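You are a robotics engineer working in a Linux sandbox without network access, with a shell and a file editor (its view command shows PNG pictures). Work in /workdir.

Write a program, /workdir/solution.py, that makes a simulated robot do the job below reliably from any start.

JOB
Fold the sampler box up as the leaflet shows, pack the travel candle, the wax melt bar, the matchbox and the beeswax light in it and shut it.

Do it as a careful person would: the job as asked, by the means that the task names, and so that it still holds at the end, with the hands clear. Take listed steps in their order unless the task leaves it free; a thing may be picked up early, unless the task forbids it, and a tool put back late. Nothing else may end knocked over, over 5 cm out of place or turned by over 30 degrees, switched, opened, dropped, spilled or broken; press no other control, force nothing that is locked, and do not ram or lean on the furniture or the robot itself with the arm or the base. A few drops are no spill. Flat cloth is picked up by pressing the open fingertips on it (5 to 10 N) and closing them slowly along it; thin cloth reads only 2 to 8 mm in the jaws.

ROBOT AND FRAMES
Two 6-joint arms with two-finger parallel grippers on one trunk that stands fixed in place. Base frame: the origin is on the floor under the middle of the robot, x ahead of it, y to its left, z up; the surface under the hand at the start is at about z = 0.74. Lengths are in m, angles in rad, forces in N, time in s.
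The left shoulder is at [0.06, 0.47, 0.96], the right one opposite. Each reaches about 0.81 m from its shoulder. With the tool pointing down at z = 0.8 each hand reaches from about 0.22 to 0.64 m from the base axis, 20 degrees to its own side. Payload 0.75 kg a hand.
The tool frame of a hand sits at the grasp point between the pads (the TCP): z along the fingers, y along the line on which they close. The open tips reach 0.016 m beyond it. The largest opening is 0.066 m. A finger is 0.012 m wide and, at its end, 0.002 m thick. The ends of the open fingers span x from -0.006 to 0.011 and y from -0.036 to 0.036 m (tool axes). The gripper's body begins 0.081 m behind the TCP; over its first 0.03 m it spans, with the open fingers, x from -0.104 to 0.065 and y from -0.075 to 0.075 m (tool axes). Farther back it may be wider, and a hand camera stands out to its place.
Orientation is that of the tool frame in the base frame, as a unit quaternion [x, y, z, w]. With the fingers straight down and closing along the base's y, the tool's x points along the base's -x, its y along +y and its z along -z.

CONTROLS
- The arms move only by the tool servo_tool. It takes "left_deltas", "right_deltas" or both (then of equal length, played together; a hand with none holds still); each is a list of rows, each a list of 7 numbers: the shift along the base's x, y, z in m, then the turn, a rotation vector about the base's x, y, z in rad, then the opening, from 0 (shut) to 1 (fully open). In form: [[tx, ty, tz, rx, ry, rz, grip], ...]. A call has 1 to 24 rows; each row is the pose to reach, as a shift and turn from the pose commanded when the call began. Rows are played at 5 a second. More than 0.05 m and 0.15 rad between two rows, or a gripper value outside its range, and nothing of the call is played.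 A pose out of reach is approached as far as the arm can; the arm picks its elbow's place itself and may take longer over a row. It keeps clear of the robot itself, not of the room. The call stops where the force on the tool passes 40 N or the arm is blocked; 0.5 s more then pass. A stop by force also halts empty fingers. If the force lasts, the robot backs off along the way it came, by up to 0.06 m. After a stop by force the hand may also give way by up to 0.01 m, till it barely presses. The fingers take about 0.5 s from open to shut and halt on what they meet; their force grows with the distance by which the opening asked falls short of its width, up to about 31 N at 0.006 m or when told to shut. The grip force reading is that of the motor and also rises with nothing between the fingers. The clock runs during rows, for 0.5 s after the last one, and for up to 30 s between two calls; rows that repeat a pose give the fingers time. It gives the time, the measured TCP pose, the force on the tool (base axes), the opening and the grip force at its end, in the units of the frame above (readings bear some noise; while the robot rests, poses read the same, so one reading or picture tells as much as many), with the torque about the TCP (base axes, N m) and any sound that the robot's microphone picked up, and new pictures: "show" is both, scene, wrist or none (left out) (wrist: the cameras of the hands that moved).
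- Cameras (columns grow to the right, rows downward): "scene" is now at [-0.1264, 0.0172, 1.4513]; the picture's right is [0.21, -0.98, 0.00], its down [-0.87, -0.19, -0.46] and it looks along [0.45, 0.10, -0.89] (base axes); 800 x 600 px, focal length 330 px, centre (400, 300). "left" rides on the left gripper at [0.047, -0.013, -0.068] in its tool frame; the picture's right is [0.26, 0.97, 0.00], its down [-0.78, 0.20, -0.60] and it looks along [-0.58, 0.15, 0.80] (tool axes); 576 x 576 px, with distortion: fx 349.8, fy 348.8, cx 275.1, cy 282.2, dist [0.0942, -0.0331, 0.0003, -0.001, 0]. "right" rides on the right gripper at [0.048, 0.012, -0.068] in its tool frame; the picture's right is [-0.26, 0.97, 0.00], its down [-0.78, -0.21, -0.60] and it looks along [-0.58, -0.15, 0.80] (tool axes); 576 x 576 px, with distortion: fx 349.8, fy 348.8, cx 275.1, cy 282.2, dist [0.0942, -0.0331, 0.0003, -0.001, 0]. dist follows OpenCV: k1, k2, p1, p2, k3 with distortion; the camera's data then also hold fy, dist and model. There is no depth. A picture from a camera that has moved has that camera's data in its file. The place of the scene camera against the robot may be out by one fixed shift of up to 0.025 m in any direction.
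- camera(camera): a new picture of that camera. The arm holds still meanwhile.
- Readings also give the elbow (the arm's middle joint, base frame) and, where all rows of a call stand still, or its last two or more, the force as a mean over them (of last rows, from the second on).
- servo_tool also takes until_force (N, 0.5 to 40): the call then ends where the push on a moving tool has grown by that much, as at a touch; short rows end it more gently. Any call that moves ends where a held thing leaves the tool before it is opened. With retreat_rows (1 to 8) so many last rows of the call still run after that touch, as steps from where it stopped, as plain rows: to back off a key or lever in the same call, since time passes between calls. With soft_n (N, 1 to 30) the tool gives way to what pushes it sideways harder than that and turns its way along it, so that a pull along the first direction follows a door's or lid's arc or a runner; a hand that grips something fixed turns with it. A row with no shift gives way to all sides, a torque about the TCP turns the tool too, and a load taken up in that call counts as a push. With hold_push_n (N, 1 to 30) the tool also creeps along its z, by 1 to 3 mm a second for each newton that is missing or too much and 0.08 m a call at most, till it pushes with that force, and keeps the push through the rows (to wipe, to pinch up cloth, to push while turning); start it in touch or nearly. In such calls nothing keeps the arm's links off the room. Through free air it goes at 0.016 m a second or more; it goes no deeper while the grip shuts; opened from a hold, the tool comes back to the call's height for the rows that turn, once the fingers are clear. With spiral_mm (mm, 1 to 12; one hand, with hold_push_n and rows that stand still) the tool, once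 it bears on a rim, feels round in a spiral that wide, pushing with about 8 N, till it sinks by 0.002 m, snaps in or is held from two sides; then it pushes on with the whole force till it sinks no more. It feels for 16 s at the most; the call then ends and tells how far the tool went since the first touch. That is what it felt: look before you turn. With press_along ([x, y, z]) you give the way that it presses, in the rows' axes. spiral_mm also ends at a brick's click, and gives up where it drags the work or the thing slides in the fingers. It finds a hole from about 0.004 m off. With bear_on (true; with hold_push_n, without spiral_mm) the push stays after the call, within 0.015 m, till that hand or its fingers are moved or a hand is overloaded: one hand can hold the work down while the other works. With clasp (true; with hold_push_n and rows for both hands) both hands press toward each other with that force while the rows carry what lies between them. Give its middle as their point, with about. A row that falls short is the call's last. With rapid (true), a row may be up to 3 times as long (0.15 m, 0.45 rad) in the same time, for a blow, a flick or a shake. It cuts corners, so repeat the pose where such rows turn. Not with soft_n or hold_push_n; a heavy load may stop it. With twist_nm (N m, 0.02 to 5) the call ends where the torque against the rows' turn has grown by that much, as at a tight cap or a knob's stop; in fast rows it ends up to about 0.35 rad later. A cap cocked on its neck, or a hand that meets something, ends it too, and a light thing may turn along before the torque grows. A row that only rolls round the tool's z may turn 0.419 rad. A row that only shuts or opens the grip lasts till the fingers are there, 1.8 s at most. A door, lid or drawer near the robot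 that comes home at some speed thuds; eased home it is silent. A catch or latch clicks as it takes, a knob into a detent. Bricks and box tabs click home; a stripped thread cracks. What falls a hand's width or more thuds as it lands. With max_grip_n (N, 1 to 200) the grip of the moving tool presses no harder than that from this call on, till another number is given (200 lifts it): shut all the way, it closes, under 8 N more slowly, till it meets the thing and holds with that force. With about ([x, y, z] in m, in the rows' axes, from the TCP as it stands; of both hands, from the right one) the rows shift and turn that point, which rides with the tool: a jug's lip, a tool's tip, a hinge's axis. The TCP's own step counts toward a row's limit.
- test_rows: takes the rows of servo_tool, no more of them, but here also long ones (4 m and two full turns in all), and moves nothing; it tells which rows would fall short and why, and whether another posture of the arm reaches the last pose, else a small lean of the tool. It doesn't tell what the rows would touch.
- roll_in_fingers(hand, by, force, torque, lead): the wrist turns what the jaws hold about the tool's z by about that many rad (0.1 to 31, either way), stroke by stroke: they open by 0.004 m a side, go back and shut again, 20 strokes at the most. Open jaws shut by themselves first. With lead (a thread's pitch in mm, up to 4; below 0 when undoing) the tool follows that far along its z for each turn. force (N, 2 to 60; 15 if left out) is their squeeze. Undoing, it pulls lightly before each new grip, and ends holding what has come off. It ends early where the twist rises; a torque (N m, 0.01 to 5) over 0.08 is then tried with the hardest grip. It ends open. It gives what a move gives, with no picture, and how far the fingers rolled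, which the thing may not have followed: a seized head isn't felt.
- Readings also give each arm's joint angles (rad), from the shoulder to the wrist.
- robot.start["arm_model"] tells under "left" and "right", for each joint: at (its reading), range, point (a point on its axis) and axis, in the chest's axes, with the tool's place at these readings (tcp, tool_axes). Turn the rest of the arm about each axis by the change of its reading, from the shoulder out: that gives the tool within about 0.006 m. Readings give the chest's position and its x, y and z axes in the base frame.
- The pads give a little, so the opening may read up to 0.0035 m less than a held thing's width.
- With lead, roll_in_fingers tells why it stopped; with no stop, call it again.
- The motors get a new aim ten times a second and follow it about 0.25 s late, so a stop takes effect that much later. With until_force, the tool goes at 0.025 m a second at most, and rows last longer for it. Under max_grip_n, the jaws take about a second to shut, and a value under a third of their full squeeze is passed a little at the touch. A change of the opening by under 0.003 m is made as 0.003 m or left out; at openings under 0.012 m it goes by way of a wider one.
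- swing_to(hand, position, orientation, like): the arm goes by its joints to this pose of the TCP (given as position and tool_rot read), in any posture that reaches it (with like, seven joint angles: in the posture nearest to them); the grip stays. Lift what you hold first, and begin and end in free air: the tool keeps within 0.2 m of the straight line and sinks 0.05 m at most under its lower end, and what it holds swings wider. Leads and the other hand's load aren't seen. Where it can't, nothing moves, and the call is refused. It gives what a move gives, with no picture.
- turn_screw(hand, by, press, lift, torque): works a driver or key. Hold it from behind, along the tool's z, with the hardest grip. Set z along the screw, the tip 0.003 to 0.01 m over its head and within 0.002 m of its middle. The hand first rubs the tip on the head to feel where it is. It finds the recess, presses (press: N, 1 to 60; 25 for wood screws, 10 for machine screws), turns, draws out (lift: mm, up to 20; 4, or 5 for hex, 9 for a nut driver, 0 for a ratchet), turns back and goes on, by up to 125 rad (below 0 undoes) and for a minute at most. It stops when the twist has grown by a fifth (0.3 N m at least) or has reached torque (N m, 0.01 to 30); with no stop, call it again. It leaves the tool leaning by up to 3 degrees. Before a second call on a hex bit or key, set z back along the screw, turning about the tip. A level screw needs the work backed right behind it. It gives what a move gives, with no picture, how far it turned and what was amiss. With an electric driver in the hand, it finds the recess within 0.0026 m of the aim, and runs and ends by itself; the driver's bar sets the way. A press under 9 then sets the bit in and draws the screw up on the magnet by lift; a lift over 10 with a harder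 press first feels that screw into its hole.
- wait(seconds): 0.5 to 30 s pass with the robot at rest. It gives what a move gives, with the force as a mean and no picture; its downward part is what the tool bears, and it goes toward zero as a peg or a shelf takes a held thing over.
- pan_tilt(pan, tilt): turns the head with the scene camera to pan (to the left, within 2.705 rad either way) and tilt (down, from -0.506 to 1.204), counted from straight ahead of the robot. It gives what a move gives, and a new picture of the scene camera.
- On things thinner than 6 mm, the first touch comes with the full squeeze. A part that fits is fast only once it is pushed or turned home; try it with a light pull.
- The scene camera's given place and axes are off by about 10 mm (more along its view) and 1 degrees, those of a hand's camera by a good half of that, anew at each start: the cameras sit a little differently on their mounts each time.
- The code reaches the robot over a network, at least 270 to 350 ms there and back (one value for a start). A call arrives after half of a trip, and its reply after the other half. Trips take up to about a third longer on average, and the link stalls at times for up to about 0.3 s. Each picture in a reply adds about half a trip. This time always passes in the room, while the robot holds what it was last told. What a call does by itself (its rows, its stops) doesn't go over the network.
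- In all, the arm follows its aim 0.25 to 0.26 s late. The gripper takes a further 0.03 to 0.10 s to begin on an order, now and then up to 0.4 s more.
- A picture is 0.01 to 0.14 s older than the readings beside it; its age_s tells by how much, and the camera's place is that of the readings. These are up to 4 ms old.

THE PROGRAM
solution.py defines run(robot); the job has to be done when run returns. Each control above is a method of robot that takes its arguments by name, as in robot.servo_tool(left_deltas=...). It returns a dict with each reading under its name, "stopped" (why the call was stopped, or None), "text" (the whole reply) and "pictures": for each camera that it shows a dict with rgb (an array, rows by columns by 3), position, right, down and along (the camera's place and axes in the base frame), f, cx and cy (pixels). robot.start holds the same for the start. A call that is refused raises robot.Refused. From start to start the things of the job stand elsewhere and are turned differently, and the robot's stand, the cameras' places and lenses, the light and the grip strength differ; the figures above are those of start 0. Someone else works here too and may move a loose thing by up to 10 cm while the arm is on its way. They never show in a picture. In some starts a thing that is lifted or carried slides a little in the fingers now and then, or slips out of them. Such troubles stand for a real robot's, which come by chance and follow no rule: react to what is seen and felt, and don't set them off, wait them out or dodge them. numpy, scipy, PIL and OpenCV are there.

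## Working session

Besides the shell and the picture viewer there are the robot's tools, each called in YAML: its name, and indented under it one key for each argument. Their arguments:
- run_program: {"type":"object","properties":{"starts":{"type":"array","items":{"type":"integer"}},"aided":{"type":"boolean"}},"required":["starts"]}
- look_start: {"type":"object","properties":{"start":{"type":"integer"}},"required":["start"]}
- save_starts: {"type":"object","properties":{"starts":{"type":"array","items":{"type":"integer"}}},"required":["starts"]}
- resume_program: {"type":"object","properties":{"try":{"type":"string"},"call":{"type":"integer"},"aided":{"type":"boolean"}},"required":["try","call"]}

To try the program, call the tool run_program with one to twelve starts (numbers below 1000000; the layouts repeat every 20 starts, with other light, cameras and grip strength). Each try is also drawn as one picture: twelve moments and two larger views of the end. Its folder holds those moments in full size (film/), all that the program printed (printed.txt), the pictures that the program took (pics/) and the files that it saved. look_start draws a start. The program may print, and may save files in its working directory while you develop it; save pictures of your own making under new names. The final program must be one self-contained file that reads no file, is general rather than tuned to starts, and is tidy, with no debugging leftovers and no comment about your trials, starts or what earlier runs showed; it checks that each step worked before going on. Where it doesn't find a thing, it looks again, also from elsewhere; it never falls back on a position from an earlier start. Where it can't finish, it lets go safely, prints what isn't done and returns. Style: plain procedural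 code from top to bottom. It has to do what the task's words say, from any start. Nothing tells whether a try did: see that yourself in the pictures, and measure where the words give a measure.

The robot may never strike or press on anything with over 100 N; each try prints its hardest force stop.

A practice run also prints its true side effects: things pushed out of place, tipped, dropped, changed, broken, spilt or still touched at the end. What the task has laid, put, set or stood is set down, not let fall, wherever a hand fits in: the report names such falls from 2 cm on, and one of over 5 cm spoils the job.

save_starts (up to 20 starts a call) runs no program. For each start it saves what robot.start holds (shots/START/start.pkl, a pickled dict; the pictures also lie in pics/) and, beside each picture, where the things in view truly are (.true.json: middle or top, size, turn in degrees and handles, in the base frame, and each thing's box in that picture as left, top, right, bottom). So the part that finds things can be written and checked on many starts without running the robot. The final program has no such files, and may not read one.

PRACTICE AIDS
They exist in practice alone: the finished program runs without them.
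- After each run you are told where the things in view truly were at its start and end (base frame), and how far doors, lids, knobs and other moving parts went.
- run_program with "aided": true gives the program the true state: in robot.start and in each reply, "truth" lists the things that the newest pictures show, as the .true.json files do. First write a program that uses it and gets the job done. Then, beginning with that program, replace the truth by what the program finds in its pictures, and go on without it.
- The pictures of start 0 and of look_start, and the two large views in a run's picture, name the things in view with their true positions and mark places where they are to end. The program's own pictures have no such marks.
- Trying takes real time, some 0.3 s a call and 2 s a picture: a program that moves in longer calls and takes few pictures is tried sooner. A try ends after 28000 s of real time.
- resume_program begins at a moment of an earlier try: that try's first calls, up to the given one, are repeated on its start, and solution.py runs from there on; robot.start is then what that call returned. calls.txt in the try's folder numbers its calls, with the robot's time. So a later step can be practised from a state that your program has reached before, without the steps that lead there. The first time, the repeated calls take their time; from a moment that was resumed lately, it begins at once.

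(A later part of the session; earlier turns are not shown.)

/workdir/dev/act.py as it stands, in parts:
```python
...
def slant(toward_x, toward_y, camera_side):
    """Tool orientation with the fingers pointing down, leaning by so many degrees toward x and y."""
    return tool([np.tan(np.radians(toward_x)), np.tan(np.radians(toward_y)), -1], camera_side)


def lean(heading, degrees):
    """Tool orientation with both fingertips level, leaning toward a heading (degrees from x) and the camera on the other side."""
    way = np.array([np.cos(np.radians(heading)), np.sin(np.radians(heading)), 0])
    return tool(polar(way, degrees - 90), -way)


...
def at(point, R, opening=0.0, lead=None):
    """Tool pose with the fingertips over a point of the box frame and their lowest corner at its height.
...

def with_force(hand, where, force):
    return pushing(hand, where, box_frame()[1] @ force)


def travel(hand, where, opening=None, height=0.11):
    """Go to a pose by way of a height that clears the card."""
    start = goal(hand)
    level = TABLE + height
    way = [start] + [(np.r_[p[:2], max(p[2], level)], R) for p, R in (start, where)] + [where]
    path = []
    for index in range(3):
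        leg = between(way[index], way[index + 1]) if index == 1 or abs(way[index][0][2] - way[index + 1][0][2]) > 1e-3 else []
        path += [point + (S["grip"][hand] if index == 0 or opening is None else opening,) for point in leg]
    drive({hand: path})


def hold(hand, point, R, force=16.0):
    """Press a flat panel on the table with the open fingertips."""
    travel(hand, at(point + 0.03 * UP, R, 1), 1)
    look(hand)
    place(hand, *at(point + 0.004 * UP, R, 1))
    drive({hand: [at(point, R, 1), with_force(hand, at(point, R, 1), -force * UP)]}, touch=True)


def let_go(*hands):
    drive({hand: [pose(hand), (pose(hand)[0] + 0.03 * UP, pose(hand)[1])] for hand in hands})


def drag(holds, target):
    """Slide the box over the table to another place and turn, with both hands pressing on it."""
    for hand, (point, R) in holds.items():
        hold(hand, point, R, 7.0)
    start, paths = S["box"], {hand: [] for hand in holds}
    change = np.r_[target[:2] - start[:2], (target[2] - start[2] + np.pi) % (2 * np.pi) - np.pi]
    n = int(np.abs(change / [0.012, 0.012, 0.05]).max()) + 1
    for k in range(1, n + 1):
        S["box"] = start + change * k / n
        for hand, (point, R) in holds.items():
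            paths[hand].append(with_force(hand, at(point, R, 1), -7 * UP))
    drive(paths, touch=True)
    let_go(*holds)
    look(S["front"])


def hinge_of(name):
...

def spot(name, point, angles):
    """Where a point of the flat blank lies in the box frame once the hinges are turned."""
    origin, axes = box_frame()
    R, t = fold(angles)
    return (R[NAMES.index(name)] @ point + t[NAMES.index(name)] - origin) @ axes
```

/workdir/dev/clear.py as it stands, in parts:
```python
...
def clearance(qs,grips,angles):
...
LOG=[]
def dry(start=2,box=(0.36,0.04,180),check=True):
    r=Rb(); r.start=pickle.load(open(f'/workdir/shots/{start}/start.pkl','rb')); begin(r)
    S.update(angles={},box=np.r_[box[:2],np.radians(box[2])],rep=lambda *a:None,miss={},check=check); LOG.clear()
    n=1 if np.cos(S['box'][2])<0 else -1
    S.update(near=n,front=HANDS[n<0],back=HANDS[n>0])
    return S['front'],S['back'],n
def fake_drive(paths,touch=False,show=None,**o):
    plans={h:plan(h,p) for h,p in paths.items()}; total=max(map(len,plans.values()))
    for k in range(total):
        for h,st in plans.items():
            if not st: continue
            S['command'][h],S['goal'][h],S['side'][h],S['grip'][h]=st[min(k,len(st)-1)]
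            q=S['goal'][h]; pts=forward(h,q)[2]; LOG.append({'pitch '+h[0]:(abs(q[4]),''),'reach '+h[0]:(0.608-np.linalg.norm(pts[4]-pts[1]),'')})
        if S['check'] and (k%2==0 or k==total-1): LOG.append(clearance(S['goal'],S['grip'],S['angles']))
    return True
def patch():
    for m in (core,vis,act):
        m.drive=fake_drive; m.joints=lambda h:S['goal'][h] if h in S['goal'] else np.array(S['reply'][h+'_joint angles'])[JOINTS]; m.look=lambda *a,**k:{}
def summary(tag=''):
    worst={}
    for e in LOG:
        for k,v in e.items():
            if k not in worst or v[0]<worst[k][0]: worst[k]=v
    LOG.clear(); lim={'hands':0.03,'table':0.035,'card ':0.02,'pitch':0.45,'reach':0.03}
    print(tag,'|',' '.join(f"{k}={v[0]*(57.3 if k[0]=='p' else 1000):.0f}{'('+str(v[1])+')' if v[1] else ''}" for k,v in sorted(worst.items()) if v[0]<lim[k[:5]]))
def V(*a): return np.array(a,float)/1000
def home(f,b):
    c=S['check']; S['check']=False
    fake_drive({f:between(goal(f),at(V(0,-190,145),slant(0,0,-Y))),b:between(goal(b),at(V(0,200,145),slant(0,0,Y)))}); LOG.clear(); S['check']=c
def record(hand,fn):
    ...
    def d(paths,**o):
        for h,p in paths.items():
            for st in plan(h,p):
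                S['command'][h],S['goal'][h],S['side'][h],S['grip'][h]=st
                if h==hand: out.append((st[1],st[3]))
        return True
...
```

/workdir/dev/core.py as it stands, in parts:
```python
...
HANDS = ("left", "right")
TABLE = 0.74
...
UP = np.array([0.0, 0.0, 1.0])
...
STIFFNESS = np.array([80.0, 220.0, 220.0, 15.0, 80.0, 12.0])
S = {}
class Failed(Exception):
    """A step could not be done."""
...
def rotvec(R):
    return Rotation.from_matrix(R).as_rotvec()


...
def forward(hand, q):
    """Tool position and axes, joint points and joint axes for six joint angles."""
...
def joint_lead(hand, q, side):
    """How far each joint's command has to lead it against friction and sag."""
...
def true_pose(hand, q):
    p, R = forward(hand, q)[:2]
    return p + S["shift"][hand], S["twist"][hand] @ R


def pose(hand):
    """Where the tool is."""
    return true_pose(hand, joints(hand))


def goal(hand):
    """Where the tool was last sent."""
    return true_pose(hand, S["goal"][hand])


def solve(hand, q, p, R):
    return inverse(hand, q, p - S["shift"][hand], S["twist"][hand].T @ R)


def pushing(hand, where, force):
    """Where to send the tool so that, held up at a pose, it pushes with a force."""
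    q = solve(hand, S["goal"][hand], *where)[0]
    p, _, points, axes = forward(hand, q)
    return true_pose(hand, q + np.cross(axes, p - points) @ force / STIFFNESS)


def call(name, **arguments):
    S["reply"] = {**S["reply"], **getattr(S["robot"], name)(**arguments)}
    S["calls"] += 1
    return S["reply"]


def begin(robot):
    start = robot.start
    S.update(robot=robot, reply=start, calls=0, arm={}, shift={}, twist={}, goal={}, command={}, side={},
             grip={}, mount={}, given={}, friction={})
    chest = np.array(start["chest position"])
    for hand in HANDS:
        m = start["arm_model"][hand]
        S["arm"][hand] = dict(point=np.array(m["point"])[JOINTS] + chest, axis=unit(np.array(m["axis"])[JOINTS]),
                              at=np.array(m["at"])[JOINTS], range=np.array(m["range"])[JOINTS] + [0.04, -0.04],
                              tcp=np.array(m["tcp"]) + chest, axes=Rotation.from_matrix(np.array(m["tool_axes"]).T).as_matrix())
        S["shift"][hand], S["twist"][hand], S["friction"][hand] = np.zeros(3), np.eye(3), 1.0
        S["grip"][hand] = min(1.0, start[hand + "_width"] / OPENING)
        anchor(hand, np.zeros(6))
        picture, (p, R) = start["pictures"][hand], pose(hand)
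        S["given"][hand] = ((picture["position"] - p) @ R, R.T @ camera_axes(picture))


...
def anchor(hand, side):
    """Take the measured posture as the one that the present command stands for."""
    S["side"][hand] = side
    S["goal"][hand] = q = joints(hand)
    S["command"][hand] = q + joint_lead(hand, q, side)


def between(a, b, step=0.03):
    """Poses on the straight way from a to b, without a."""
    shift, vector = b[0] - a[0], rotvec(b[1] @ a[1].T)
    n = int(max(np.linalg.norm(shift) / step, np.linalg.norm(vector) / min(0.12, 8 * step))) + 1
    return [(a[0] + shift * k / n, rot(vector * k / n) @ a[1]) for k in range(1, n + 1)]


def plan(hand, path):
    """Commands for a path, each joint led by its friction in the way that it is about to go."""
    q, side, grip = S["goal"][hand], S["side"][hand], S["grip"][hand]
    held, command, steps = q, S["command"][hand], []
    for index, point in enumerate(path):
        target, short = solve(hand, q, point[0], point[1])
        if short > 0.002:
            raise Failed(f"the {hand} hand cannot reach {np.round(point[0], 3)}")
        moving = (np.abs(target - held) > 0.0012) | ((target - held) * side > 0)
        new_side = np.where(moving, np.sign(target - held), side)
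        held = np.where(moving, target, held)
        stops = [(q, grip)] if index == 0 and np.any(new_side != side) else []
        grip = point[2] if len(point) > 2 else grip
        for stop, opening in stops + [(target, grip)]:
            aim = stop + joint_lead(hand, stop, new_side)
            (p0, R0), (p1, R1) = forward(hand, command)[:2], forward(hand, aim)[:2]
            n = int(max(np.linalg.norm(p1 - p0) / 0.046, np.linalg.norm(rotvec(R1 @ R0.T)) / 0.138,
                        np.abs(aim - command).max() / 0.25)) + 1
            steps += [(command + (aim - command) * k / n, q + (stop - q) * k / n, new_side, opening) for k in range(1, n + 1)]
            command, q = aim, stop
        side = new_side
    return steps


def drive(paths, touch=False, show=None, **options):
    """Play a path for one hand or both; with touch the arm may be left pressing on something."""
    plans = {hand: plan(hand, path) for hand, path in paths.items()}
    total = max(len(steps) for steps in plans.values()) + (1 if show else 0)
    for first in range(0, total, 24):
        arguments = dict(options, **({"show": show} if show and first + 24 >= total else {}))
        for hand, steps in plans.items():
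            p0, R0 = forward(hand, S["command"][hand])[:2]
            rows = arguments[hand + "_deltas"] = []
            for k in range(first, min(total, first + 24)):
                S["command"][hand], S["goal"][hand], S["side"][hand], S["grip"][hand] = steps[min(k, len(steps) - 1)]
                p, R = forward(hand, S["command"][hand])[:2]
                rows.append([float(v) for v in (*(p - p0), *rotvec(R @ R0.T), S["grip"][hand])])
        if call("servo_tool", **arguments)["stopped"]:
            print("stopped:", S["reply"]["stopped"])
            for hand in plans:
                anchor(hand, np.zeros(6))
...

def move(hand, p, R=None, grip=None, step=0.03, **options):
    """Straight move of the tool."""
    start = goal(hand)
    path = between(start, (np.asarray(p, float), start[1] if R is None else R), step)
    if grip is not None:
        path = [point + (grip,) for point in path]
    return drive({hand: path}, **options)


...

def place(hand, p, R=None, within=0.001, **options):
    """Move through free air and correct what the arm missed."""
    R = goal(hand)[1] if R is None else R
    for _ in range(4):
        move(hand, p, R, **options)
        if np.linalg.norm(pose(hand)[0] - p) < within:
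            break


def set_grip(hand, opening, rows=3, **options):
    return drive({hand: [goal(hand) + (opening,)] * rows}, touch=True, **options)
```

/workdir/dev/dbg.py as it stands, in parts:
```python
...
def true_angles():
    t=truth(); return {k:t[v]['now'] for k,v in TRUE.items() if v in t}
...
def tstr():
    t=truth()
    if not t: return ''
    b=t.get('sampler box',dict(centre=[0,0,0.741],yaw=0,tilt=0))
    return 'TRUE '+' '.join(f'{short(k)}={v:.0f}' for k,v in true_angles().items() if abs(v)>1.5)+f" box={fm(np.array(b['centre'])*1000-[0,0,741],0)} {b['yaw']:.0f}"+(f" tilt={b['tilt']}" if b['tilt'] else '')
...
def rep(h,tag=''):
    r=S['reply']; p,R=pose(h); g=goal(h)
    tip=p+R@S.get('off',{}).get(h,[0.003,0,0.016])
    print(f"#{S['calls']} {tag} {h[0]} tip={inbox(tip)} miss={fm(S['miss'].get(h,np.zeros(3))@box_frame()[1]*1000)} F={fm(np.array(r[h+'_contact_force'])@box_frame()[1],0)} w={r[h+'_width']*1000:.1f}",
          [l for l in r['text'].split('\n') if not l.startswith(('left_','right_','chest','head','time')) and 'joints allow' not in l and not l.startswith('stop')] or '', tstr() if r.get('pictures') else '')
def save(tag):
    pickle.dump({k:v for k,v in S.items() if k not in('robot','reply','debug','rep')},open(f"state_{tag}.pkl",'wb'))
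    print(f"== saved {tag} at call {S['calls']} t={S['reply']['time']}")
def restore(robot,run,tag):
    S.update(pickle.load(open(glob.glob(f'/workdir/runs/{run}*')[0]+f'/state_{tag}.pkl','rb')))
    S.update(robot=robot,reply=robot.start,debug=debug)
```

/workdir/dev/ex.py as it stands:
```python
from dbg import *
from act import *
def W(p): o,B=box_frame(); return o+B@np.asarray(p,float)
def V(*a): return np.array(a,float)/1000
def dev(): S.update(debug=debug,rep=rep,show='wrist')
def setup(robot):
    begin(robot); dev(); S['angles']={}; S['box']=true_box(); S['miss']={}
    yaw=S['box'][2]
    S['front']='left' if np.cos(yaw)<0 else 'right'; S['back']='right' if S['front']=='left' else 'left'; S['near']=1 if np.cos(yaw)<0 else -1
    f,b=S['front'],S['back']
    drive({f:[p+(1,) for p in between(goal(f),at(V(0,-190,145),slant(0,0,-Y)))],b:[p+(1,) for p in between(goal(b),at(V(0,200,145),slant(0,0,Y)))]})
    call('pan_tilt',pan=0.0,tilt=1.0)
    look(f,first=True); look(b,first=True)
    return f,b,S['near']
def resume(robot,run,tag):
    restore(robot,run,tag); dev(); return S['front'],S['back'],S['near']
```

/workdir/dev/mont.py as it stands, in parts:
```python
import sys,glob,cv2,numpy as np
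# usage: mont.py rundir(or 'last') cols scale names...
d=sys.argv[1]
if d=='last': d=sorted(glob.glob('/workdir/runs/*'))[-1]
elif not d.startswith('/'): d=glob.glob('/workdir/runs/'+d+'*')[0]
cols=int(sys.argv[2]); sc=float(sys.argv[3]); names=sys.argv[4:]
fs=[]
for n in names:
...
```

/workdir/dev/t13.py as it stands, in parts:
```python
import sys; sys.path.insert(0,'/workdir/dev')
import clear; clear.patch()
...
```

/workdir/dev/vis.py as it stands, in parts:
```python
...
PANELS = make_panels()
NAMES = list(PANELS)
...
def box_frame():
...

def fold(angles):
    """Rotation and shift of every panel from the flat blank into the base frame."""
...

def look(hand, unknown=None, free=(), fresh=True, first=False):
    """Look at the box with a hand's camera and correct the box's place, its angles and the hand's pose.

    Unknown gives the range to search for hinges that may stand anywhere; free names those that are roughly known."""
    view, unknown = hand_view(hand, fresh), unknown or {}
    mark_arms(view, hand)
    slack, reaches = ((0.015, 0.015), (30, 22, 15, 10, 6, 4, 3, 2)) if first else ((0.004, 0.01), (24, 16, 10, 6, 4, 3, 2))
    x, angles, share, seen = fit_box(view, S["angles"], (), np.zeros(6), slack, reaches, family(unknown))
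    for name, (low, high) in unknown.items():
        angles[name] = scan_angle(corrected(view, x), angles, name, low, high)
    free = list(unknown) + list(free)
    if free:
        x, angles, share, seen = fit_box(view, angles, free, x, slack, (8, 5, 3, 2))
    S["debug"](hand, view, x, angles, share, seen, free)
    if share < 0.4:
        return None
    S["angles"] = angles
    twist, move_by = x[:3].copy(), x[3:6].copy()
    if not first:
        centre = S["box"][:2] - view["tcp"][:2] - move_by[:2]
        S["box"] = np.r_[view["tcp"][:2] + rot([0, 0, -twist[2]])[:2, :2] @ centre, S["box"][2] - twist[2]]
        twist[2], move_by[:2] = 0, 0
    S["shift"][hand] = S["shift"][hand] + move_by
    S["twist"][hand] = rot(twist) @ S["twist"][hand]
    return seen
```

```bash
cd /workdir; head -8 runs/026*/printed.txt; python3 dev/mont.py last 2 0.8 fit050 fit072
```

```text
#33 look l 1.00 rot=(0.1 0.2 0.1) d=(0.2 -0.1 -0.7)  TRUE  box=(421 73 0) -178
#38 hold l tip=(-42.3 -11.3 4.9) miss=(-9.8 13.8 26.7) F=(-4 10 23) w=66.0  
#40 look r 1.00 rot=(-0.0 -0.3 -0.3) d=(-1.1 -1.5 -0.9) side+=1[52, 52] TRUE  box=(421 74 0) -178
#46 in r tip=(103.9 19.5 7.6) miss=(27.2 -17.8 7.8) F=(21 12 21) w=66.0  
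#46   holder l tip=(-41.7 -10.5 4.4) miss=(0.0 0.0 0.0) F=(-3 6 22) w=65.6  
#47 pried r tip=(49.9 39.6 39.5) miss=(0.1 0.3 -6.0) F=(5 7 1) w=66.0  
#47   holder l tip=(-49.3 -17.7 4.9) miss=(0.0 0.0 0.0) F=(-7 3 24) w=64.9  
#50 look r 0.86 rot=(-0.3 0.2 -5.5) d=(-21.5 4.6 1.1) side+=4[49, 52] TRUE  box=(432 81 0) -173
```

View /workdir/pics/m.png

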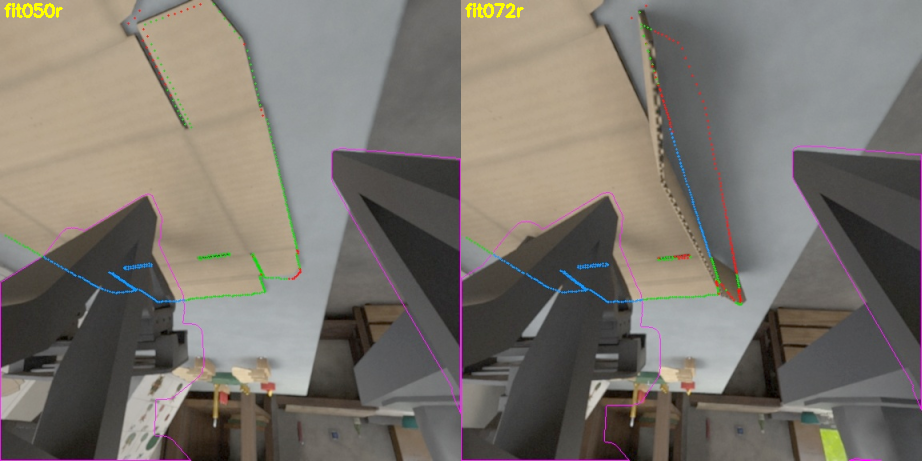

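```bash
cd /workdir; python3 - <<'EOF'
s=open('dev/core.py').read()
a=s.index('def pushing(');b=s.index('def call(')
s=s[:a]+'''def pushing(hand, where, force, torque=np.zeros(3)):
    """Where to send the tool so that, held up at a pose, its fingertips push with a force and a torque."""
    q = solve(hand, S["goal"][hand], *where[:2])[0]
    p, R, points, axes = forward(hand, q)
    return true_pose(hand, q + (np.cross(axes, p + 0.016 * R[:, 2] - points) @ force + axes @ torque) / STIFFNESS) + where[2:]


'''+s[b:]
a=s.index('def plan(');b=s.index('def move(')
s=s[:a]+'''def plan(hand, path):
    """Joint commands for a path, each joint led by its friction in the way that it is about to go."""
    q = held = S["goal"][hand]
    side, grip, steps = S["side"][hand], S["grip"][hand], []
    for point in path:
        target, short = solve(hand, q, point[0], point[1])
        if short > 0.002:
            raise Failed(f"the {hand} hand cannot reach {np.round(point[0], 3)}")
        moving = (np.abs(target - held) > 0.0012) | ((target - held) * side > 0)
        side, held = np.where(moving, np.sign(target - held), side), np.where(moving, target, held)
        if not steps:
            steps.append((q + joint_lead(hand, q, side), q, side, grip))
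        q, grip = target, point[2] if len(point) > 2 else grip
        steps.append((q + joint_lead(hand, q, side), q, side, grip))
    return steps


def schedule(paths):
    """Rows short enough for the controls, in which the hands pass the points of their paths together."""
    plans = {hand: plan(hand, path) for hand, path in paths.items()}
    last, rows = {hand: (S["command"][hand], S["goal"][hand]) for hand in plans}, []
    for index in range(max(len(steps) for steps in plans.values())):
        aims, n = {hand: steps[min(index, len(steps) - 1)] for hand, steps in plans.items()}, 1
        for hand, aim in aims.items():
            (p0, R0), (p1, R1) = forward(hand, last[hand][0])[:2], forward(hand, aim[0])[:2]
            n = max(n, 1 + int(max(np.linalg.norm(p1 - p0) / 0.046, np.linalg.norm(rotvec(R1 @ R0.T)) / 0.138,
                                   np.abs(aim[0] - last[hand][0]).max() / 0.25)))
        for k in np.arange(1, n + 1) / n:
            rows.append({hand: (*[a + (b - a) * k for a, b in zip(last[hand][:2], aim)], *aim[2:]) for hand, aim in aims.items()})
        last = aims
    return rows


def drive(paths, touch=False, show=None, **options):
    """Play a path for one hand or both; with touch the arms may be left pressing on something."""
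    rows = schedule(paths)
    for first in range(0, len(rows), 24):
        arguments = dict(options, **({"show": show} if show and first + 24 >= len(rows) else {}))
        for hand in paths:
            p0, R0 = forward(hand, S["command"][hand])[:2]
            deltas = arguments[hand + "_deltas"] = []
            for row in rows[first:first + 24]:
                S["command"][hand], S["goal"][hand], S["side"][hand], S["grip"][hand] = row[hand]
                p, R = forward(hand, S["command"][hand])[:2]
                deltas.append([float(v) for v in (*(p - p0), *rotvec(R @ R0.T), S["grip"][hand])])
        if call("servo_tool", **arguments)["stopped"]:
            print("stopped:", S["reply"]["stopped"])
            for hand in HANDS:
                anchor(hand, np.zeros(6))
            return False
    S["miss"].update({hand: pose(hand)[0] - goal(hand)[0] for hand in paths})
    if not touch:
        for hand in paths:
            anchor(hand, S["side"][hand])
    return True


'''+s[b:]
a=s.index('def place(');b=s.index('def set_grip(')
s=s[:a]+'''def place(targets, within=0.001):
    """Move through free air and correct what the arms missed."""
    for _ in range(4):
        drive({hand: between(goal(hand), where) for hand, where in targets.items()})
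        targets = {hand: where for hand, where in targets.items() if np.linalg.norm(pose(hand)[0] - where[0]) > within}
        if not targets:
            break


'''+s[b:]
s=s.replace("grip={}, mount={}, given={}, friction={})","grip={}, mount={}, given={}, friction={}, miss={}, holding={})")
open('dev/core.py','w').write(s)

s=open('dev/act.py').read()
s=s[:s.index('def with_force(')]+'''def spot(name, point, angles):
    """Where a point of the flat blank lies in the box frame once the hinges are turned."""
    origin, axes = box_frame()
    R, t = fold({**S["angles"], **angles})
    return (R[NAMES.index(name)] @ point + t[NAMES.index(name)] - origin) @ axes


def outward(name):
    """The way from a panel's hinge to its free edge in the flat blank."""
    return np.cross(UP, PANELS[name]["axis"])


def polar(out, degrees):
    a = np.radians(degrees)
    return out * np.cos(a) + UP * np.sin(a)


def travel(targets, opening=None, height=0.11):
    """Go to poses by way of a height that clears the card."""
    paths = {}
    for hand, where in targets.items():
        start = goal(hand)
        way = [start] + [(np.r_[p[:2], max(p[2], TABLE + height)], R) for p, R in (start, where)] + [where]
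        paths[hand] = []
        for index in range(3):
            if index == 1 or abs(way[index][0][2] - way[index + 1][0][2]) > 1e-3:
                grip = S["grip"][hand] if index == 0 or opening is None else opening
                paths[hand] += [point + (grip,) for point in between(way[index], way[index + 1])]
    drive(paths)


def push(strokes, tag="", **options):
    """Play poses, each with the force (box frame) that the hand is to exert there; a holding hand pushes back."""
    axes = box_frame()[1]
    paths = {hand: [pushing(hand, where, axes @ force) for where, force in stroke] for hand, stroke in strokes.items()}
    for hand, (place_held, force_held) in S["holding"].items():
        paths[hand] = []
        for where, force in next(iter(strokes.values())):
            back = -axes @ (force * [1, 1, 0])
            torque = np.cross(where[0] - place_held[0], back) * UP
            paths[hand].append(pushing(hand, place_held, 0.8 * back - force_held * UP, 0.8 * torque))
    done = drive(paths, touch=True, show=S.get("show") if tag else None, **options)
    if tag:
        for hand in paths: S["rep"](hand, tag)
    return done


def hold(hand, point, R, force=14.0):
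    """Press a flat panel on the table with the open fingertips."""
    travel({hand: at(point + 0.05 * UP, R, 1)}, 1)
    look(hand)
    place({hand: at(point + 0.004 * UP, R, 1)})
    push({hand: [(at(point, R, 1), 0 * UP), (at(point, R, 1), -force * UP)]})
    S["holding"] = {hand: (at(point, R, 1), force)}


def let_go():
    drive({hand: [pose(hand), (pose(hand)[0] + 0.03 * UP, pose(hand)[1])] for hand in S["holding"]})
    S["holding"] = {}


def pry(jobs, end, squeeze, lift=0.0):
    """Crease flat card: each hand presses a fingertip against a cut edge and carries the edge up by friction.

    A job is the panel, a point of its edge, the tool's orientation and each hinge's share in the bend."""
    def tip(job, gap, height, angle=0.0):
        name, edge, R, shares = job
        point = spot(name, edge, {key: share * angle for key, share in shares.items()})
        return at(point + gap * outward(name) + height * UP, R, 1, outward(name))

    def load(job, angle, share=1.0):
        out = outward(job[0])
        return share * (np.interp(angle, (20, 50), (1, 0.7)) * -squeeze * polar(out, angle * (0.9 if lift else 0.15))
                        + lift * min(1, angle / 30) * polar(out, angle + 90))

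    travel({hand: tip(job, 0.008, 0.02) for hand, job in jobs.items()}, 1, 0.06)
    place({hand: tip(job, 0.008, 0.003) for hand, job in jobs.items()})
    angles = end * np.array([0.02, 0.08, 0.17, 0.28, 0.4, 0.52, 0.64, 0.76, 0.88, 1])
    push({hand: [(tip(job, 0.008, 0), 0 * UP)] + [(tip(job, gap, 0), load(job, 0, share) - 5 * UP) for gap, share in
                                                   ((0.006, 0), (0.003, 0.2), (0, 0.4), (0, 0.7), (0, 1))] for hand, job in jobs.items()}, "in")
    push({hand: [(tip(job, 0, 0, angle), load(job, angle)) for angle in angles] for hand, job in jobs.items()}, "pried")
    push({hand: [(tip(job, gap, 0, end * part), load(job, end * part, share)) for gap, part, share in
                 ((0, 0.8, 0.7), (0, 0.6, 0.35), (0, 0.45, 0), (0.008, 0.35, 0), (0.02, 0.35, 0))] for hand, job in jobs.items()})


def sweep(jobs, end, moment, dwell=1):
    """Push lifted panels over with the shut fingers. A job is the panel, a point of its edge and the tool's orientation."""
    def tip(job, angle, gap=0.0):
        name, edge, R = job
        out = outward(name)
        face = 111.5 - np.degrees(np.arctan2(-R[:, 2] @ out, -R[2, 2]))
        point = spot(name, edge, {name: angle}) - 0.009 * polar(out, max(angle, face)) + gap * out
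        return at(np.r_[point[:2], max(point[2], 0.002)], R, 0, -out)

    def load(job, angle):
        name, edge, _ = job
        out = outward(name)
        lever = (edge - PANELS[name]["point"]) @ out - np.interp(angle, (90, 110), (0, 0.009))
        across = moment * min(0.02 * (angle - S["angles"][name]), 0.22 + angle / 170) / lever
        return across * (polar(out, angle + 90) - max(0.0, 1 / np.tan(np.radians(max(angle, 30)))) * polar(out, angle))

    travel({hand: tip(job, S["angles"][job[0]], 0.012) for hand, job in jobs.items()}, 0, 0.08)
    place({hand: tip(job, S["angles"][job[0]], 0.005) for hand, job in jobs.items()}, 0.002)
    push({hand: [(tip(job, angle), load(job, angle)) for angle in [*np.linspace(S["angles"][job[0]], end, 14)] + [end] * dwell]
          for hand, job in jobs.items()}, "swept")
    rest = 0.6 * (end - 17)
    push({hand: [(tip(job, rest + (end - rest) * k), load(job, end) * k ** 2) for k in (0.75, 0.5, 0.25, 0)] + [(tip(job, rest, 0.015), 0 * UP)]
          for hand, job in jobs.items()})
'''
open('dev/act.py','w').write(s)

s=open('dev/vis.py').read()
s=s.replace("def look(hand, unknown=None, free=(), fresh=True, first=False):","def look(hand, unknown=None, free=(), fresh=True, first=False, still=False):")
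s=s.replace("    if not first:\n        centre","    if not (first or still):\n        centre")
open('dev/vis.py','w').write(s)
s=open('dev/clear.py').read()
a=s.index('def fake_drive');b=s.index('def patch')
s=s[:a]+'''def fake_drive(paths,touch=False,show=None,**o):
    rows=schedule(paths)
    for k,row in enumerate(rows):
        for h,st in row.items():
            S['command'][h],S['goal'][h],S['side'][h],S['grip'][h]=st
            q=S['goal'][h]; pts=forward(h,q)[2]; p,R=forward(h,q)[:2]
            LOG.append({'pitch '+h[0]:(abs(q[4]),''),'reach '+h[0]:(0.608-np.linalg.norm(pts[4]-pts[1]),''),'railx '+h[0]:(min((p+R@[0,y,-0.095])[0] for y in(-0.076,0.076)),'')})
        if S['check'] and (k%2==0 or k==len(rows)-1): LOG.append(clearance(S['goal'],S['grip'],S['angles']))
    return True
'''+s[b:]
s=s.replace("lim={'hands':0.03,","lim={'railx':0.21,'hands':0.03,").replace("m.look=lambda *a,**k:{}","m.look=lambda *a,**k:{}; m.pose=goal")
s=s.replace("""        for h,p in paths.items():
            for st in plan(h,p):
""","""        for row in schedule(paths):
            for h,st in row.items():
""")
open('dev/clear.py','w').write(s)
s=open('dev/dbg.py').read()
s=s.replace("S.update(robot=robot,reply=robot.start,debug=debug)","S.update(robot=robot,reply=robot.start,debug=debug); S.setdefault('holding',{})")
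open('dev/dbg.py','w').write(s)
EOF
cat > dev/t14.py <<'EOF'
import sys; sys.path.insert(0,'/workdir/dev')
import clear; from clear import *
clear.patch(); from act import *; import act
for real in (0,1):
  if real: act.pushing=lambda h,w,F,T=0:w
  for box in ((0.425,0.09,180),(0.42,0.072,182)):
    f,b,n=dry(2,box); home(f,b)
    jobs={b:(('side',n),V(136*n,-30,0),slant(-8*n,-24,Y),{('side',n):1}),f:(('side',-n),V(-136*n,-30,0),slant(8*n,24,-Y),{('side',-n):1})}
    try:
        pry(jobs,42,12); summary('pry')
        S['angles']={('side',1):15,('side',-1):15}
        sweep({b:(('side',n),V(136*n,-30,0),slant(-8*n,-24,Y)),f:(('side',-n),V(-136*n,-30,0),slant(2*n,27,-Y))},135,0.45); summary('sweep')
    except Failed as e: print(e)
EOF
python3 dev/t14.py
```

```text
pry | hands=18(rail/finger) reach l=28
sweep | hands=12(d405/rail) railx r=184 reach l=22 reach r=29
pry | hands=19(rail/finger) reach l=30
sweep | hands=12(d405/rail) railx r=180 reach l=25
pry | reach l=28
sweep | hands=23(rail/rail) railx r=184 reach l=22 reach r=28
pry | reach l=30
sweep | hands=23(rail/rail) railx r=180 reach l=25
```

```bash
cd /workdir; python3 - <<'EOF'
s=open('dev/ex.py').read()
s+='''def park(*hands,z=130):
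    travel({h:at(V(0,220*own(h),z),slant(0,-10*own(h),Y*own(h))) for h in hands},1)
def own(h): return 1 if h==S['back'] else -1
def peek(tag=''):
    call('camera',camera='scene'); print('  ',tag,tstr())
def sync():
    call('camera',camera='scene'); S['angles'].update(true_angles())
'''
open('dev/ex.py','w').write(s)
EOF
cat > solution.py <<'EOF'
import sys; sys.path.insert(0,'/workdir/dev')
from ex import *
def run(robot):
    f,b,n=resume(robot,'019','a')
    S['holding']={b:None}; let_go(); park(b)
    Rb,Rf=slant(-8*n,-24,Y),slant(8*n,24,-Y)
    def looks(lo,hi):
        travel({b:at(V(105*n,50,80),Rb,1),f:at(V(-105*n,-110,80),Rf,1)},1)
        look(f,{('side',-n):(lo,hi)}); look(b,{('side',n):(lo,hi)},still=True)
    looks(0,10)
    pry({b:(('side',n),V(136*n,-30,0),Rb,{('side',n):1}),f:(('side',-n),V(-136*n,-30,0),Rf,{('side',-n):1})},42,12)
    looks(0,50); save('a')
    jobs={b:(('side',n),V(136*n,-30,0),slant(-6*n,-24,Y)),f:(('side',-n),V(-136*n,-30,0),slant(2*n,27,-Y))}
    if min(S['angles'].values())<7: return
    for end,dwell in ((110,1),(110,1),(110,40),(132,1)):
        sweep(jobs,end,0.45,dwell); sync(); print('rest',tstr())
    looks(50,90); save('b')
EOF
```

```text
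(no output)
```

resume_program:
  try: "019_start2"
  call: 29
  aided: true

```text
start 2: the program ran to its end; ended at 72 s after 16 calls; force stops 0; side effects: none; picture: runs/027_start2/film.png
truly, at the start (base frame, m): sampler box middle [0.409, 0.002, 0.741], turned -174.0 degrees; travel candle middle [0.472, -0.392, 0.75], turned -117.0 degrees; sampler box inside top [0.409, 0.0, 0.743], turned -174.0 degrees; wax melt bar middle [0.298, -0.356, 0.749], turned -61.0 degrees; matchbox middle [0.671, -0.171, 0.748], turned 128.0 degrees; beeswax light middle [0.515, 0.232, 0.749], turned 166.0 degrees; sampler box right side middle [0.299, -0.009, 0.741], turned to 0.0 degrees (shut 90.0, open 0.0); sampler box front wall middle [0.398, 0.108, 0.741], turned to -0.0 degrees (shut 90.0, open 0.0); sampler box right front ear middle [0.288, 0.098, 0.741], turned to -0.0 degrees (shut 90.0, open 0.0); sampler box right lid wing middle [0.33, -0.218, 0.741], turned to 0.0 degrees (shut 90.0, open 0.0); sampler box wall top middle [0.396, 0.135, 0.741], turned to -0.0 degrees (shut 90.0, open 0.0); sampler box lid middle [0.43, -0.204, 0.741], turned to 0.0 degrees (shut 90.0, open 0.0); sampler box inner wall middle [0.393, 0.163, 0.741], turned to 0.0 degrees (shut 90.0, open 0.0); sampler box right back ear middle [0.31, -0.114, 0.741], turned to 0.0 degrees (shut 90.0, open 0.0); sampler box back wall middle [0.42, -0.104, 0.741], turned to -0.0 degrees (shut 90.0, open 0.0); sampler box lid flap middle [0.44, -0.3, 0.741], turned to 0.0 degrees (shut 90.0, open 0.0)
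truly, at the end (base frame, m): sampler box middle [0.421, 0.072, 0.747], turned -178.0 degrees; travel candle middle [0.472, -0.392, 0.75], turned -117.0 degrees; sampler box inside top [0.421, 0.07, 0.748], turned -178.0 degrees; wax melt bar middle [0.298, -0.356, 0.749], turned -61.0 degrees; matchbox middle [0.671, -0.171, 0.748], turned 128.0 degrees; beeswax light middle [0.527, 0.235, 0.749], turned 167.0 degrees; sampler box left front ear middle [0.529, 0.183, 0.755], turned to 6.1 degrees (shut 90.0, open 0.0); sampler box right side middle [0.31, 0.068, 0.747], turned to 1.3 degrees (shut 90.0, open 0.0); sampler box right back ear middle [0.314, -0.038, 0.743], turned to 0.6 degrees (shut 90.0, open 0.0); sampler box front wall middle [0.418, 0.178, 0.751], turned to 0.0 degrees (shut 90.0, open 0.0); sampler box wall top middle [0.417, 0.206, 0.752], turned to 0.0 degrees (shut 90.0, open 0.0); sampler box inner wall middle [0.416, 0.233, 0.754], turned to 0.0 degrees (shut 90.0, open 0.0); sampler box left side middle [0.532, 0.076, 0.747], turned to -0.0 degrees (shut 90.0, open 0.0); sampler box back wall middle [0.425, -0.034, 0.743], turned to 1.1 degrees (shut 90.0, open 0.0); sampler box right lid wing middle [0.328, -0.142, 0.742], turned to 0.2 degrees (shut 90.0, open 0.0); sampler box right front ear middle [0.307, 0.175, 0.751], turned to 0.1 degrees (shut 90.0, open 0.0)
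truly, parts that move: sampler box right side turns from 90 (shut) to 0 (open) degrees: 0 at the start, 0 to 2.4 on the way, 1.3 at the end; sampler box front wall turns from 90 (shut) to 0 (open) degrees: -0 at the start, -0 to -0 on the way, 0 at the end; sampler box right front ear turns from 90 (shut) to 0 (open) degrees: -0 at the start, -0 to 0.1 on the way, 0.1 at the end; sampler box right lid wing turns from 90 (shut) to 0 (open) degrees: 0 at the start, 0 to 0.2 on the way, 0.2 at the end; sampler box wall top turns from 90 (shut) to 0 (open) degrees: -0 at the start, -0 to -0 on the way, 0 at the end; sampler box lid turns from 90 (shut) to 0 (open) degrees: 0 at the start, -0.1 to 1.1 on the way, 1.1 at the end; sampler box inner wall turns from 90 (shut) to 0 (open) degrees: 0 at the start, 0 to 0 on the way, 0 at the end; sampler box right back ear turns from 90 (shut) to 0 (open) degrees: 0 at the start, 0 to 0.6 on the way, 0.6 at the end
#33 look l 0.96 rot=(0.5 0.0 0.2) d=(0.1 1.8 0.3) side-=1[52, 52] TRUE  box=(420 73 0) -178
#34 look r 0.99 rot=(-0.1 -0.2 -0.4) d=(-0.9 -2.3 -0.8) side+=0[48, 48] TRUE  box=(420 73 0) -178
#40 in r tip=(105.2 -36.0 9.4) miss=(61.3 -33.4 8.0) F=(28 5 3) w=66.0  TRUE  box=(420 72 1) -178
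#40 in l tip=(-102.8 -28.2 8.1) miss=(-39.6 -22.2 18.7) F=(-18 -6 10) w=66.0  TRUE  box=(420 72 1) -178
#41 pried r tip=(108.2 -35.7 18.9) miss=(66.2 -24.9 -23.7) F=(22 -2 -7) w=66.0  TRUE side+=2 box=(415 70 27) -179 tilt=8
#41 pried l tip=(-97.7 -24.0 53.4) miss=(-35.5 -18.5 18.9) F=(-28 5 -0) w=66.0  TRUE side+=2 box=(415 70 27) -179 tilt=8
#44 look l 0.76 rot=(-0.8 -0.1 -0.1) d=(-1.8 6.6 -5.5) side-=2[50, 52] TRUE fear-=6 box=(421 72 6) -178 tilt=2
#45 look r 0.69 rot=(-1.5 0.2 0.0) d=(2.1 -7.8 -4.2) side+=15[44, 52] TRUE fear-=6 box=(421 72 6) -178 tilt=2
== saved a at call 45 t=70.8
```

```bash
cd /workdir; python3 - <<'EOF'
s=open('dev/act.py').read()
s=s[:s.index('def travel(')]+'''def travel(hand, where, opening=None, height=0.11):
    """Go to a pose by way of a height that clears the card."""
    start, path = goal(hand), []
    way = [start] + [(np.r_[p[:2], max(p[2], TABLE + height)], R) for p, R in (start, where)] + [where]
    for index in range(3):
        if index == 1 or abs(way[index][0][2] - way[index + 1][0][2]) > 1e-3:
            grip = S["grip"][hand] if index == 0 or opening is None else opening
            path += [point + (grip,) for point in between(way[index], way[index + 1])]
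    drive({hand: path})


def push(hand, stroke, tag="", **options):
    """Play poses, each with the force (box frame) that the hand is to exert there; a holding hand pushes back."""
    axes = box_frame()[1]
    paths = {hand: [pushing(hand, where, axes @ force) for where, force in stroke]}
    for other, (held, down) in S["holding"].items():
        paths[other] = []
        for where, force in stroke:
            back = -0.8 * axes @ (force * [1, 1, 0])
            paths[other].append(pushing(other, held, back - down * UP, np.cross(where[0] - held[0], back) * UP))
    done = drive(paths, touch=True, show=S.get("show") if tag else None, **options)
    if tag:
        for hand in paths: S["rep"](hand, tag)
    return done


def hold(hand, point, R, force=14.0):
    """Press a flat panel on the table with the open fingertips."""
    travel(hand, at(point + 0.05 * UP, R, 1), 1)
    look(hand)
    place(hand, at(point + 0.004 * UP, R, 1))
    push(hand, [(at(point, R, 1), 0 * UP), (at(point, R, 1), -force * UP)])
    S["holding"] = {hand: (at(point, R, 1), force)}


def let_go():
    drive({hand: [pose(hand), (pose(hand)[0] + 0.03 * UP, pose(hand)[1])] for hand in S["holding"]})
    S["holding"] = {}


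def pry(hand, name, edge, R, bends, squeeze, lift):
    """Crease flat card: press a fingertip against a panel's cut edge and carry the edge up by friction."""
    out, slope = outward(name), sum(bends.values())

    def tip(gap, height=0.0, part=0.0):
        return at(spot(name, edge, {key: part * angle for key, angle in bends.items()}) + gap * out + height * UP, R, 1, out)

    def load(part):
        return -squeeze * polar(out, slope * part) + lift * min(1, 1.5 * part) * polar(out, slope * part + 90)

    travel(hand, tip(0.008, 0.02), 1, 0.06)
    place(hand, tip(0.008, 0.003))
    push(hand, [(tip(0.008), 0 * UP)] + [(tip(gap), share * load(0) - 5 * UP) for gap, share in ((0.006, 0), (0.003, 0.2), (0, 0.5), (0, 1))], "in")
    push(hand, [(tip(0, 0, part), load(part)) for part in (0.02, 0.08, 0.17, 0.28, 0.4, 0.52, 0.64, 0.76, 0.88, 1)], "pried")
    push(hand, [(tip(gap, 0, part), share * load(part)) for gap, part, share in ((0, 0.9, 0.6), (0, 0.7, 0.3), (0.003, 0.6, 0), (0.025, 0.6, 0))])


def sweep(hand, name, edge, R, end, moment, dwell=1):
    """Push a lifted panel over with the shut fingers."""
    out, start = outward(name), S["angles"][name]
    face = 111.5 - np.degrees(np.arctan2(-R[:, 2] @ out, -R[2, 2]))

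    def tip(angle, gap=0.0):
        point = spot(name, edge, {name: angle}) - 0.009 * polar(out, max(angle, face)) + gap * out
        return at(np.r_[point[:2], max(point[2], 0.002)], R, 0, -out)

    def load(angle):
        lever = (edge - PANELS[name]["point"]) @ out - np.interp(angle, (90, 110), (0, 0.009))
        across = moment * min(0.02 * (angle - start), 0.22 + angle / 170) / lever
        return across * (polar(out, angle + 90) - max(0.0, 1 / np.tan(np.radians(max(angle, 30)))) * polar(out, angle))

    travel(hand, tip(start, 0.012), 0, 0.08)
    place(hand, tip(start, 0.005), 0.002)
    push(hand, [(tip(angle), load(angle)) for angle in [*np.linspace(start, end, 14)] + [end] * dwell], "swept")
    rest = 0.6 * (end - 17)
    push(hand, [(tip(rest + (end - rest) * k), load(end) * k ** 2) for k in (0.75, 0.5, 0.25, 0)] + [(tip(rest, 0.015), 0 * UP)])
'''
open('dev/act.py','w').write(s)
s=open('dev/core.py').read()
a=s.index('def place(');b=s.index('def set_grip(')
s=s[:a]+'''def place(hand, where, within=0.001):
    """Move through free air and correct what the arm missed."""
    for _ in range(4):
        move(hand, *where)
        if np.linalg.norm(pose(hand)[0] - where[0]) < within:
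            break


'''+s[b:]
open('dev/core.py','w').write(s)
s=open('dev/ex.py').read()
s=s.replace("    travel({h:at(V(0,220*own(h),z),slant(0,-10*own(h),Y*own(h))) for h in hands},1)","    for h in hands: travel(h,at(V(0,220*own(h),z),slant(0,-10*own(h),Y*own(h))),1)")
open('dev/ex.py','w').write(s)
s=open('dev/dbg.py').read()
s=s.replace("tstr() if r.get('pictures') else '')","tstr() if h not in S['holding'] and S.get('show') else '')")
open('dev/dbg.py','w').write(s)
EOF
cat > solution.py <<'EOF'
import sys; sys.path.insert(0,'/workdir/dev')
from ex import *
def run(robot):
    f,b,n=resume(robot,'019','a')
    S['holding']={b:None}; let_go(); park(b)
    for s in (n,-n):
        name=('side',s)
        w,h=(b,f) if s==n else (f,b); o=own(w)
        y=25 if s==n else -15; ty=18 if s==n else 25
        R=slant(-8*s,-ty*o,Y*o); R2=slant(-3*s,-ty*o,Y*o)
        hold(h,V(-45*s,y-o*30,2.8),lean(92,26) if s==n else lean(-100,28))
        view=lambda: at(V(105*s,y+o*75,80),R,1)
        for k in range(3):
            travel(w,view(),1); look(w,{name:(0,50)})
            if S['angles'][name]>12: break
            pry(w,name,V(136*s,y,0),R,{name:45},7,5)
        else: return
        for end,dwell in ((110,1),(110,1),(110,40),(132,1)) if s==n else ((132,1),):
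            sweep(w,name,V(136*s,y,0),R2,end,0.45,dwell); sync(); print('rest',tstr())
        park(w); let_go(); park(h)
        save('ab'[s!=n])
EOF
```

```text
(no output)
```

resume_program:
  try: "019_start2"
  call: 29
  aided: true

```text
start 2: the program ran to its end; ended at 205 s after 82 calls; force stops 0; side effects: sampler is still touched; picture: runs/028_start2/film.png
truly, at the start (base frame, m): sampler box middle [0.409, 0.002, 0.741], turned -174.0 degrees; travel candle middle [0.472, -0.392, 0.75], turned -117.0 degrees; sampler box inside top [0.409, 0.0, 0.743], turned -174.0 degrees; wax melt bar middle [0.298, -0.356, 0.749], turned -61.0 degrees; matchbox middle [0.671, -0.171, 0.748], turned 128.0 degrees; beeswax light middle [0.515, 0.232, 0.749], turned 166.0 degrees; sampler box right side middle [0.299, -0.009, 0.741], turned to 0.0 degrees (shut 90.0, open 0.0); sampler box front wall middle [0.398, 0.108, 0.741], turned to -0.0 degrees (shut 90.0, open 0.0); sampler box right front ear middle [0.288, 0.098, 0.741], turned to -0.0 degrees (shut 90.0, open 0.0); sampler box right lid wing middle [0.33, -0.218, 0.741], turned to 0.0 degrees (shut 90.0, open 0.0); sampler box wall top middle [0.396, 0.135, 0.741], turned to -0.0 degrees (shut 90.0, open 0.0); sampler box lid middle [0.43, -0.204, 0.741], turned to 0.0 degrees (shut 90.0, open 0.0); sampler box inner wall middle [0.393, 0.163, 0.741], turned to 0.0 degrees (shut 90.0, open 0.0); sampler box right back ear middle [0.31, -0.114, 0.741], turned to 0.0 degrees (shut 90.0, open 0.0); sampler box back wall middle [0.42, -0.104, 0.741], turned to -0.0 degrees (shut 90.0, open 0.0); sampler box lid flap middle [0.44, -0.3, 0.741], turned to 0.0 degrees (shut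 90.0, open 0.0)
truly, at the end (base frame, m): sampler box middle [0.371, 0.064, 0.741], turned 177.0 degrees; travel candle middle [0.472, -0.392, 0.75], turned -117.0 degrees; sampler box inside top [0.371, 0.062, 0.743], turned 177.0 degrees; wax melt bar middle [0.298, -0.356, 0.749], turned -61.0 degrees; matchbox middle [0.671, -0.171, 0.748], turned 128.0 degrees; beeswax light middle [0.521, 0.237, 0.749], turned 161.0 degrees; sampler box left side middle [0.482, 0.059, 0.742], turned to 0.1 degrees (shut 90.0, open 0.0); sampler box back wall middle [0.367, -0.042, 0.741], turned to 0.1 degrees (shut 90.0, open 0.0); sampler box left front ear middle [0.487, 0.167, 0.742], turned to 0.2 degrees (shut 90.0, open 0.0); sampler box left back ear middle [0.477, -0.046, 0.742], turned to 0.2 degrees (shut 90.0, open 0.0); sampler box right side middle [0.268, 0.069, 0.76], turned to 47.2 degrees (shut 90.0, open 0.0); sampler box front wall middle [0.376, 0.17, 0.742], turned to 0.3 degrees (shut 90.0, open 0.0); sampler box right back ear middle [0.264, -0.037, 0.759], turned to 0.1 degrees (shut 90.0, open 0.0); sampler box wall top middle [0.377, 0.198, 0.742], turned to -0.0 degrees (shut 90.0, open 0.0); sampler box right front ear middle [0.273, 0.176, 0.76], turned to 0.1 degrees (shut 90.0, open 0.0); sampler box lid middle [0.362, -0.143, 0.742], turned to -0.1 degrees (shut 90.0, open 0.0)
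truly, parts that move: sampler box right side turns from 90 (shut) to 0 (open) degrees: 0 at the start, 0 to 60.7 on the way, 47.2 at the end; sampler box front wall turns from 90 (shut) to 0 (open) degrees: -0 at the start, -0 to 0.3 on the way, 0.3 at the end; sampler box right front ear turns from 90 (shut) to 0 (open) degrees: -0 at the start, -0 to 0.1 on the way, 0.1 at the end; sampler box right lid wing turns from 90 (shut) to 0 (open) degrees: 0 at the start, 0 to 0.2 on the way, 0.2 at the end; sampler box wall top turns from 90 (shut) to 0 (open) degrees: -0 at the start, -0 to -0 on the way, -0 at the end; sampler box lid turns from 90 (shut) to 0 (open) degrees: 0 at the start, -0.1 to 0 on the way, -0.1 at the end; sampler box inner wall turns from 90 (shut) to 0 (open) degrees: 0 at the start, 0 to 0 on the way, -0 at the end; sampler box right back ear turns from 90 (shut) to 0 (open) degrees: 0 at the start, 0 to 0.1 on the way, 0.1 at the end
0 look r 0.91 rot=(0.0 0.0 0.2) d=(4.3 -1.1 -0.3) side+=26[52, 52] TRUE side+=26 box=(417 74 0) -178
#53 swept r tip=(33.9 42.9 37.4) miss=(-0.8 -2.1 -1.5) F=(6 7 1) w=0.0  TRUE side+=58 box=(417 74 0) -178
#53 swept l tip=(-42.2 -6.6 5.0) miss=(-27.2 0.6 33.0) F=(-13 1 27) w=66.0  
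rest TRUE side+=44 box=(416 74 0) -179
#58 swept r tip=(33.4 45.3 38.0) miss=(-1.1 0.4 -0.9) F=(6 8 2) w=0.0  TRUE side+=60 box=(416 74 0) -179
#58 swept l tip=(-41.2 -6.6 4.9) miss=(-26.2 0.6 33.0) F=(-9 -5 27) w=65.6  
rest TRUE side+=45 box=(416 74 0) -179
#66 swept r tip=(33.3 45.8 37.7) miss=(-1.2 0.8 -1.2) F=(3 4 1) w=0.0  TRUE side+=60 box=(414 74 0) -179
#66 swept l tip=(-40.1 -6.2 4.8) miss=(-25.1 1.0 32.9) F=(-9 -3 29) w=65.6  
rest TRUE side+=46 box=(416 74 0) -179
#71 swept r tip=(27.3 47.4 23.2) miss=(0.2 -1.1 1.2) F=(5 7 2) w=0.0  TRUE side+=61 box=(416 74 0) -179
#71 swept l tip=(-41.7 -7.0 4.8) miss=(-24.6 1.2 32.4) F=(-7 -3 28) w=65.6  
rest TRUE side+=47 box=(417 75 0) -179
== saved a at call 76 t=141.2
#78 look r 0.98 rot=(0.0 0.2 1.1) d=(0.3 -2.3 0.8)  TRUE side+=47 box=(418 76 0) -179
#85 look l 1.00 rot=(0.4 -0.1 0.2) d=(1.0 5.2 0.5) side-=1[52, 52] TRUE side+=47 box=(416 72 0) -179
#91 in l tip=(-102.8 -12.8 8.1) miss=(-25.0 -11.4 16.7) F=(-8 -5 14) w=66.0  TRUE side+=47 box=(415 70 0) -179
#91 in r tip=(29.8 22.8 7.4) miss=(2.5 -16.3 31.5) F=(7 1 3) w=66.0  
#92 pried l tip=(-60.5 6.7 36.1) miss=(0.4 -0.4 0.1) F=(-9 7 -3) w=66.0  TRUE side+=47 box=(400 62 0) 179
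#92 pried r tip=(14.3 31.3 7.8) miss=(-7.5 -10.3 31.1) F=(5 5 4) w=66.0  
#95 look l 1.00 rot=(0.0 -0.1 1.1) d=(21.7 8.1 0.3) side-=1[52, 52] TRUE side+=47 box=(392 67 0) 180
#99 in l tip=(-100.6 -13.1 8.1) miss=(-22.6 -10.6 16.5) F=(-19 1 11) w=66.0  TRUE side+=47 box=(389 67 0) 180
#99 in r tip=(1.1 20.4 7.1) miss=(-1.7 -13.6 31.4) F=(8 4 7) w=66.0  
#100 pried l tip=(-60.9 4.6 36.4) miss=(0.1 -1.1 0.5) F=(-9 6 -3) w=66.0  TRUE side+=47 box=(383 61 0) 178
#100 pried r tip=(-8.4 24.5 7.9) miss=(-5.6 -12.0 31.4) F=(3 1 5) w=66.0  
#103 look l 1.00 rot=(0.0 -0.0 1.2) d=(13.3 3.6 -0.1) side-=1[52, 52] TRUE side+=47 box=(376 65 0) 178
#109 in l tip=(-102.3 -11.5 7.9) miss=(-24.0 -8.5 16.0) F=(-17 -1 12) w=66.0  TRUE side+=47 box=(375 66 0) 178
#109 in r tip=(-15.1 17.9 7.1) miss=(-1.7 -14.8 31.5) F=(4 -2 8) w=66.0  
#110 pried l tip=(-62.1 2.1 28.5) miss=(-0.6 -2.6 -7.3) F=(-13 8 -9) w=66.0  TRUE side+=47 box=(375 63 0) 177
#110 pried r tip=(-22.9 20.1 8.4) miss=(-3.8 -15.0 32.1) F=(6 2 8) w=66.0
```

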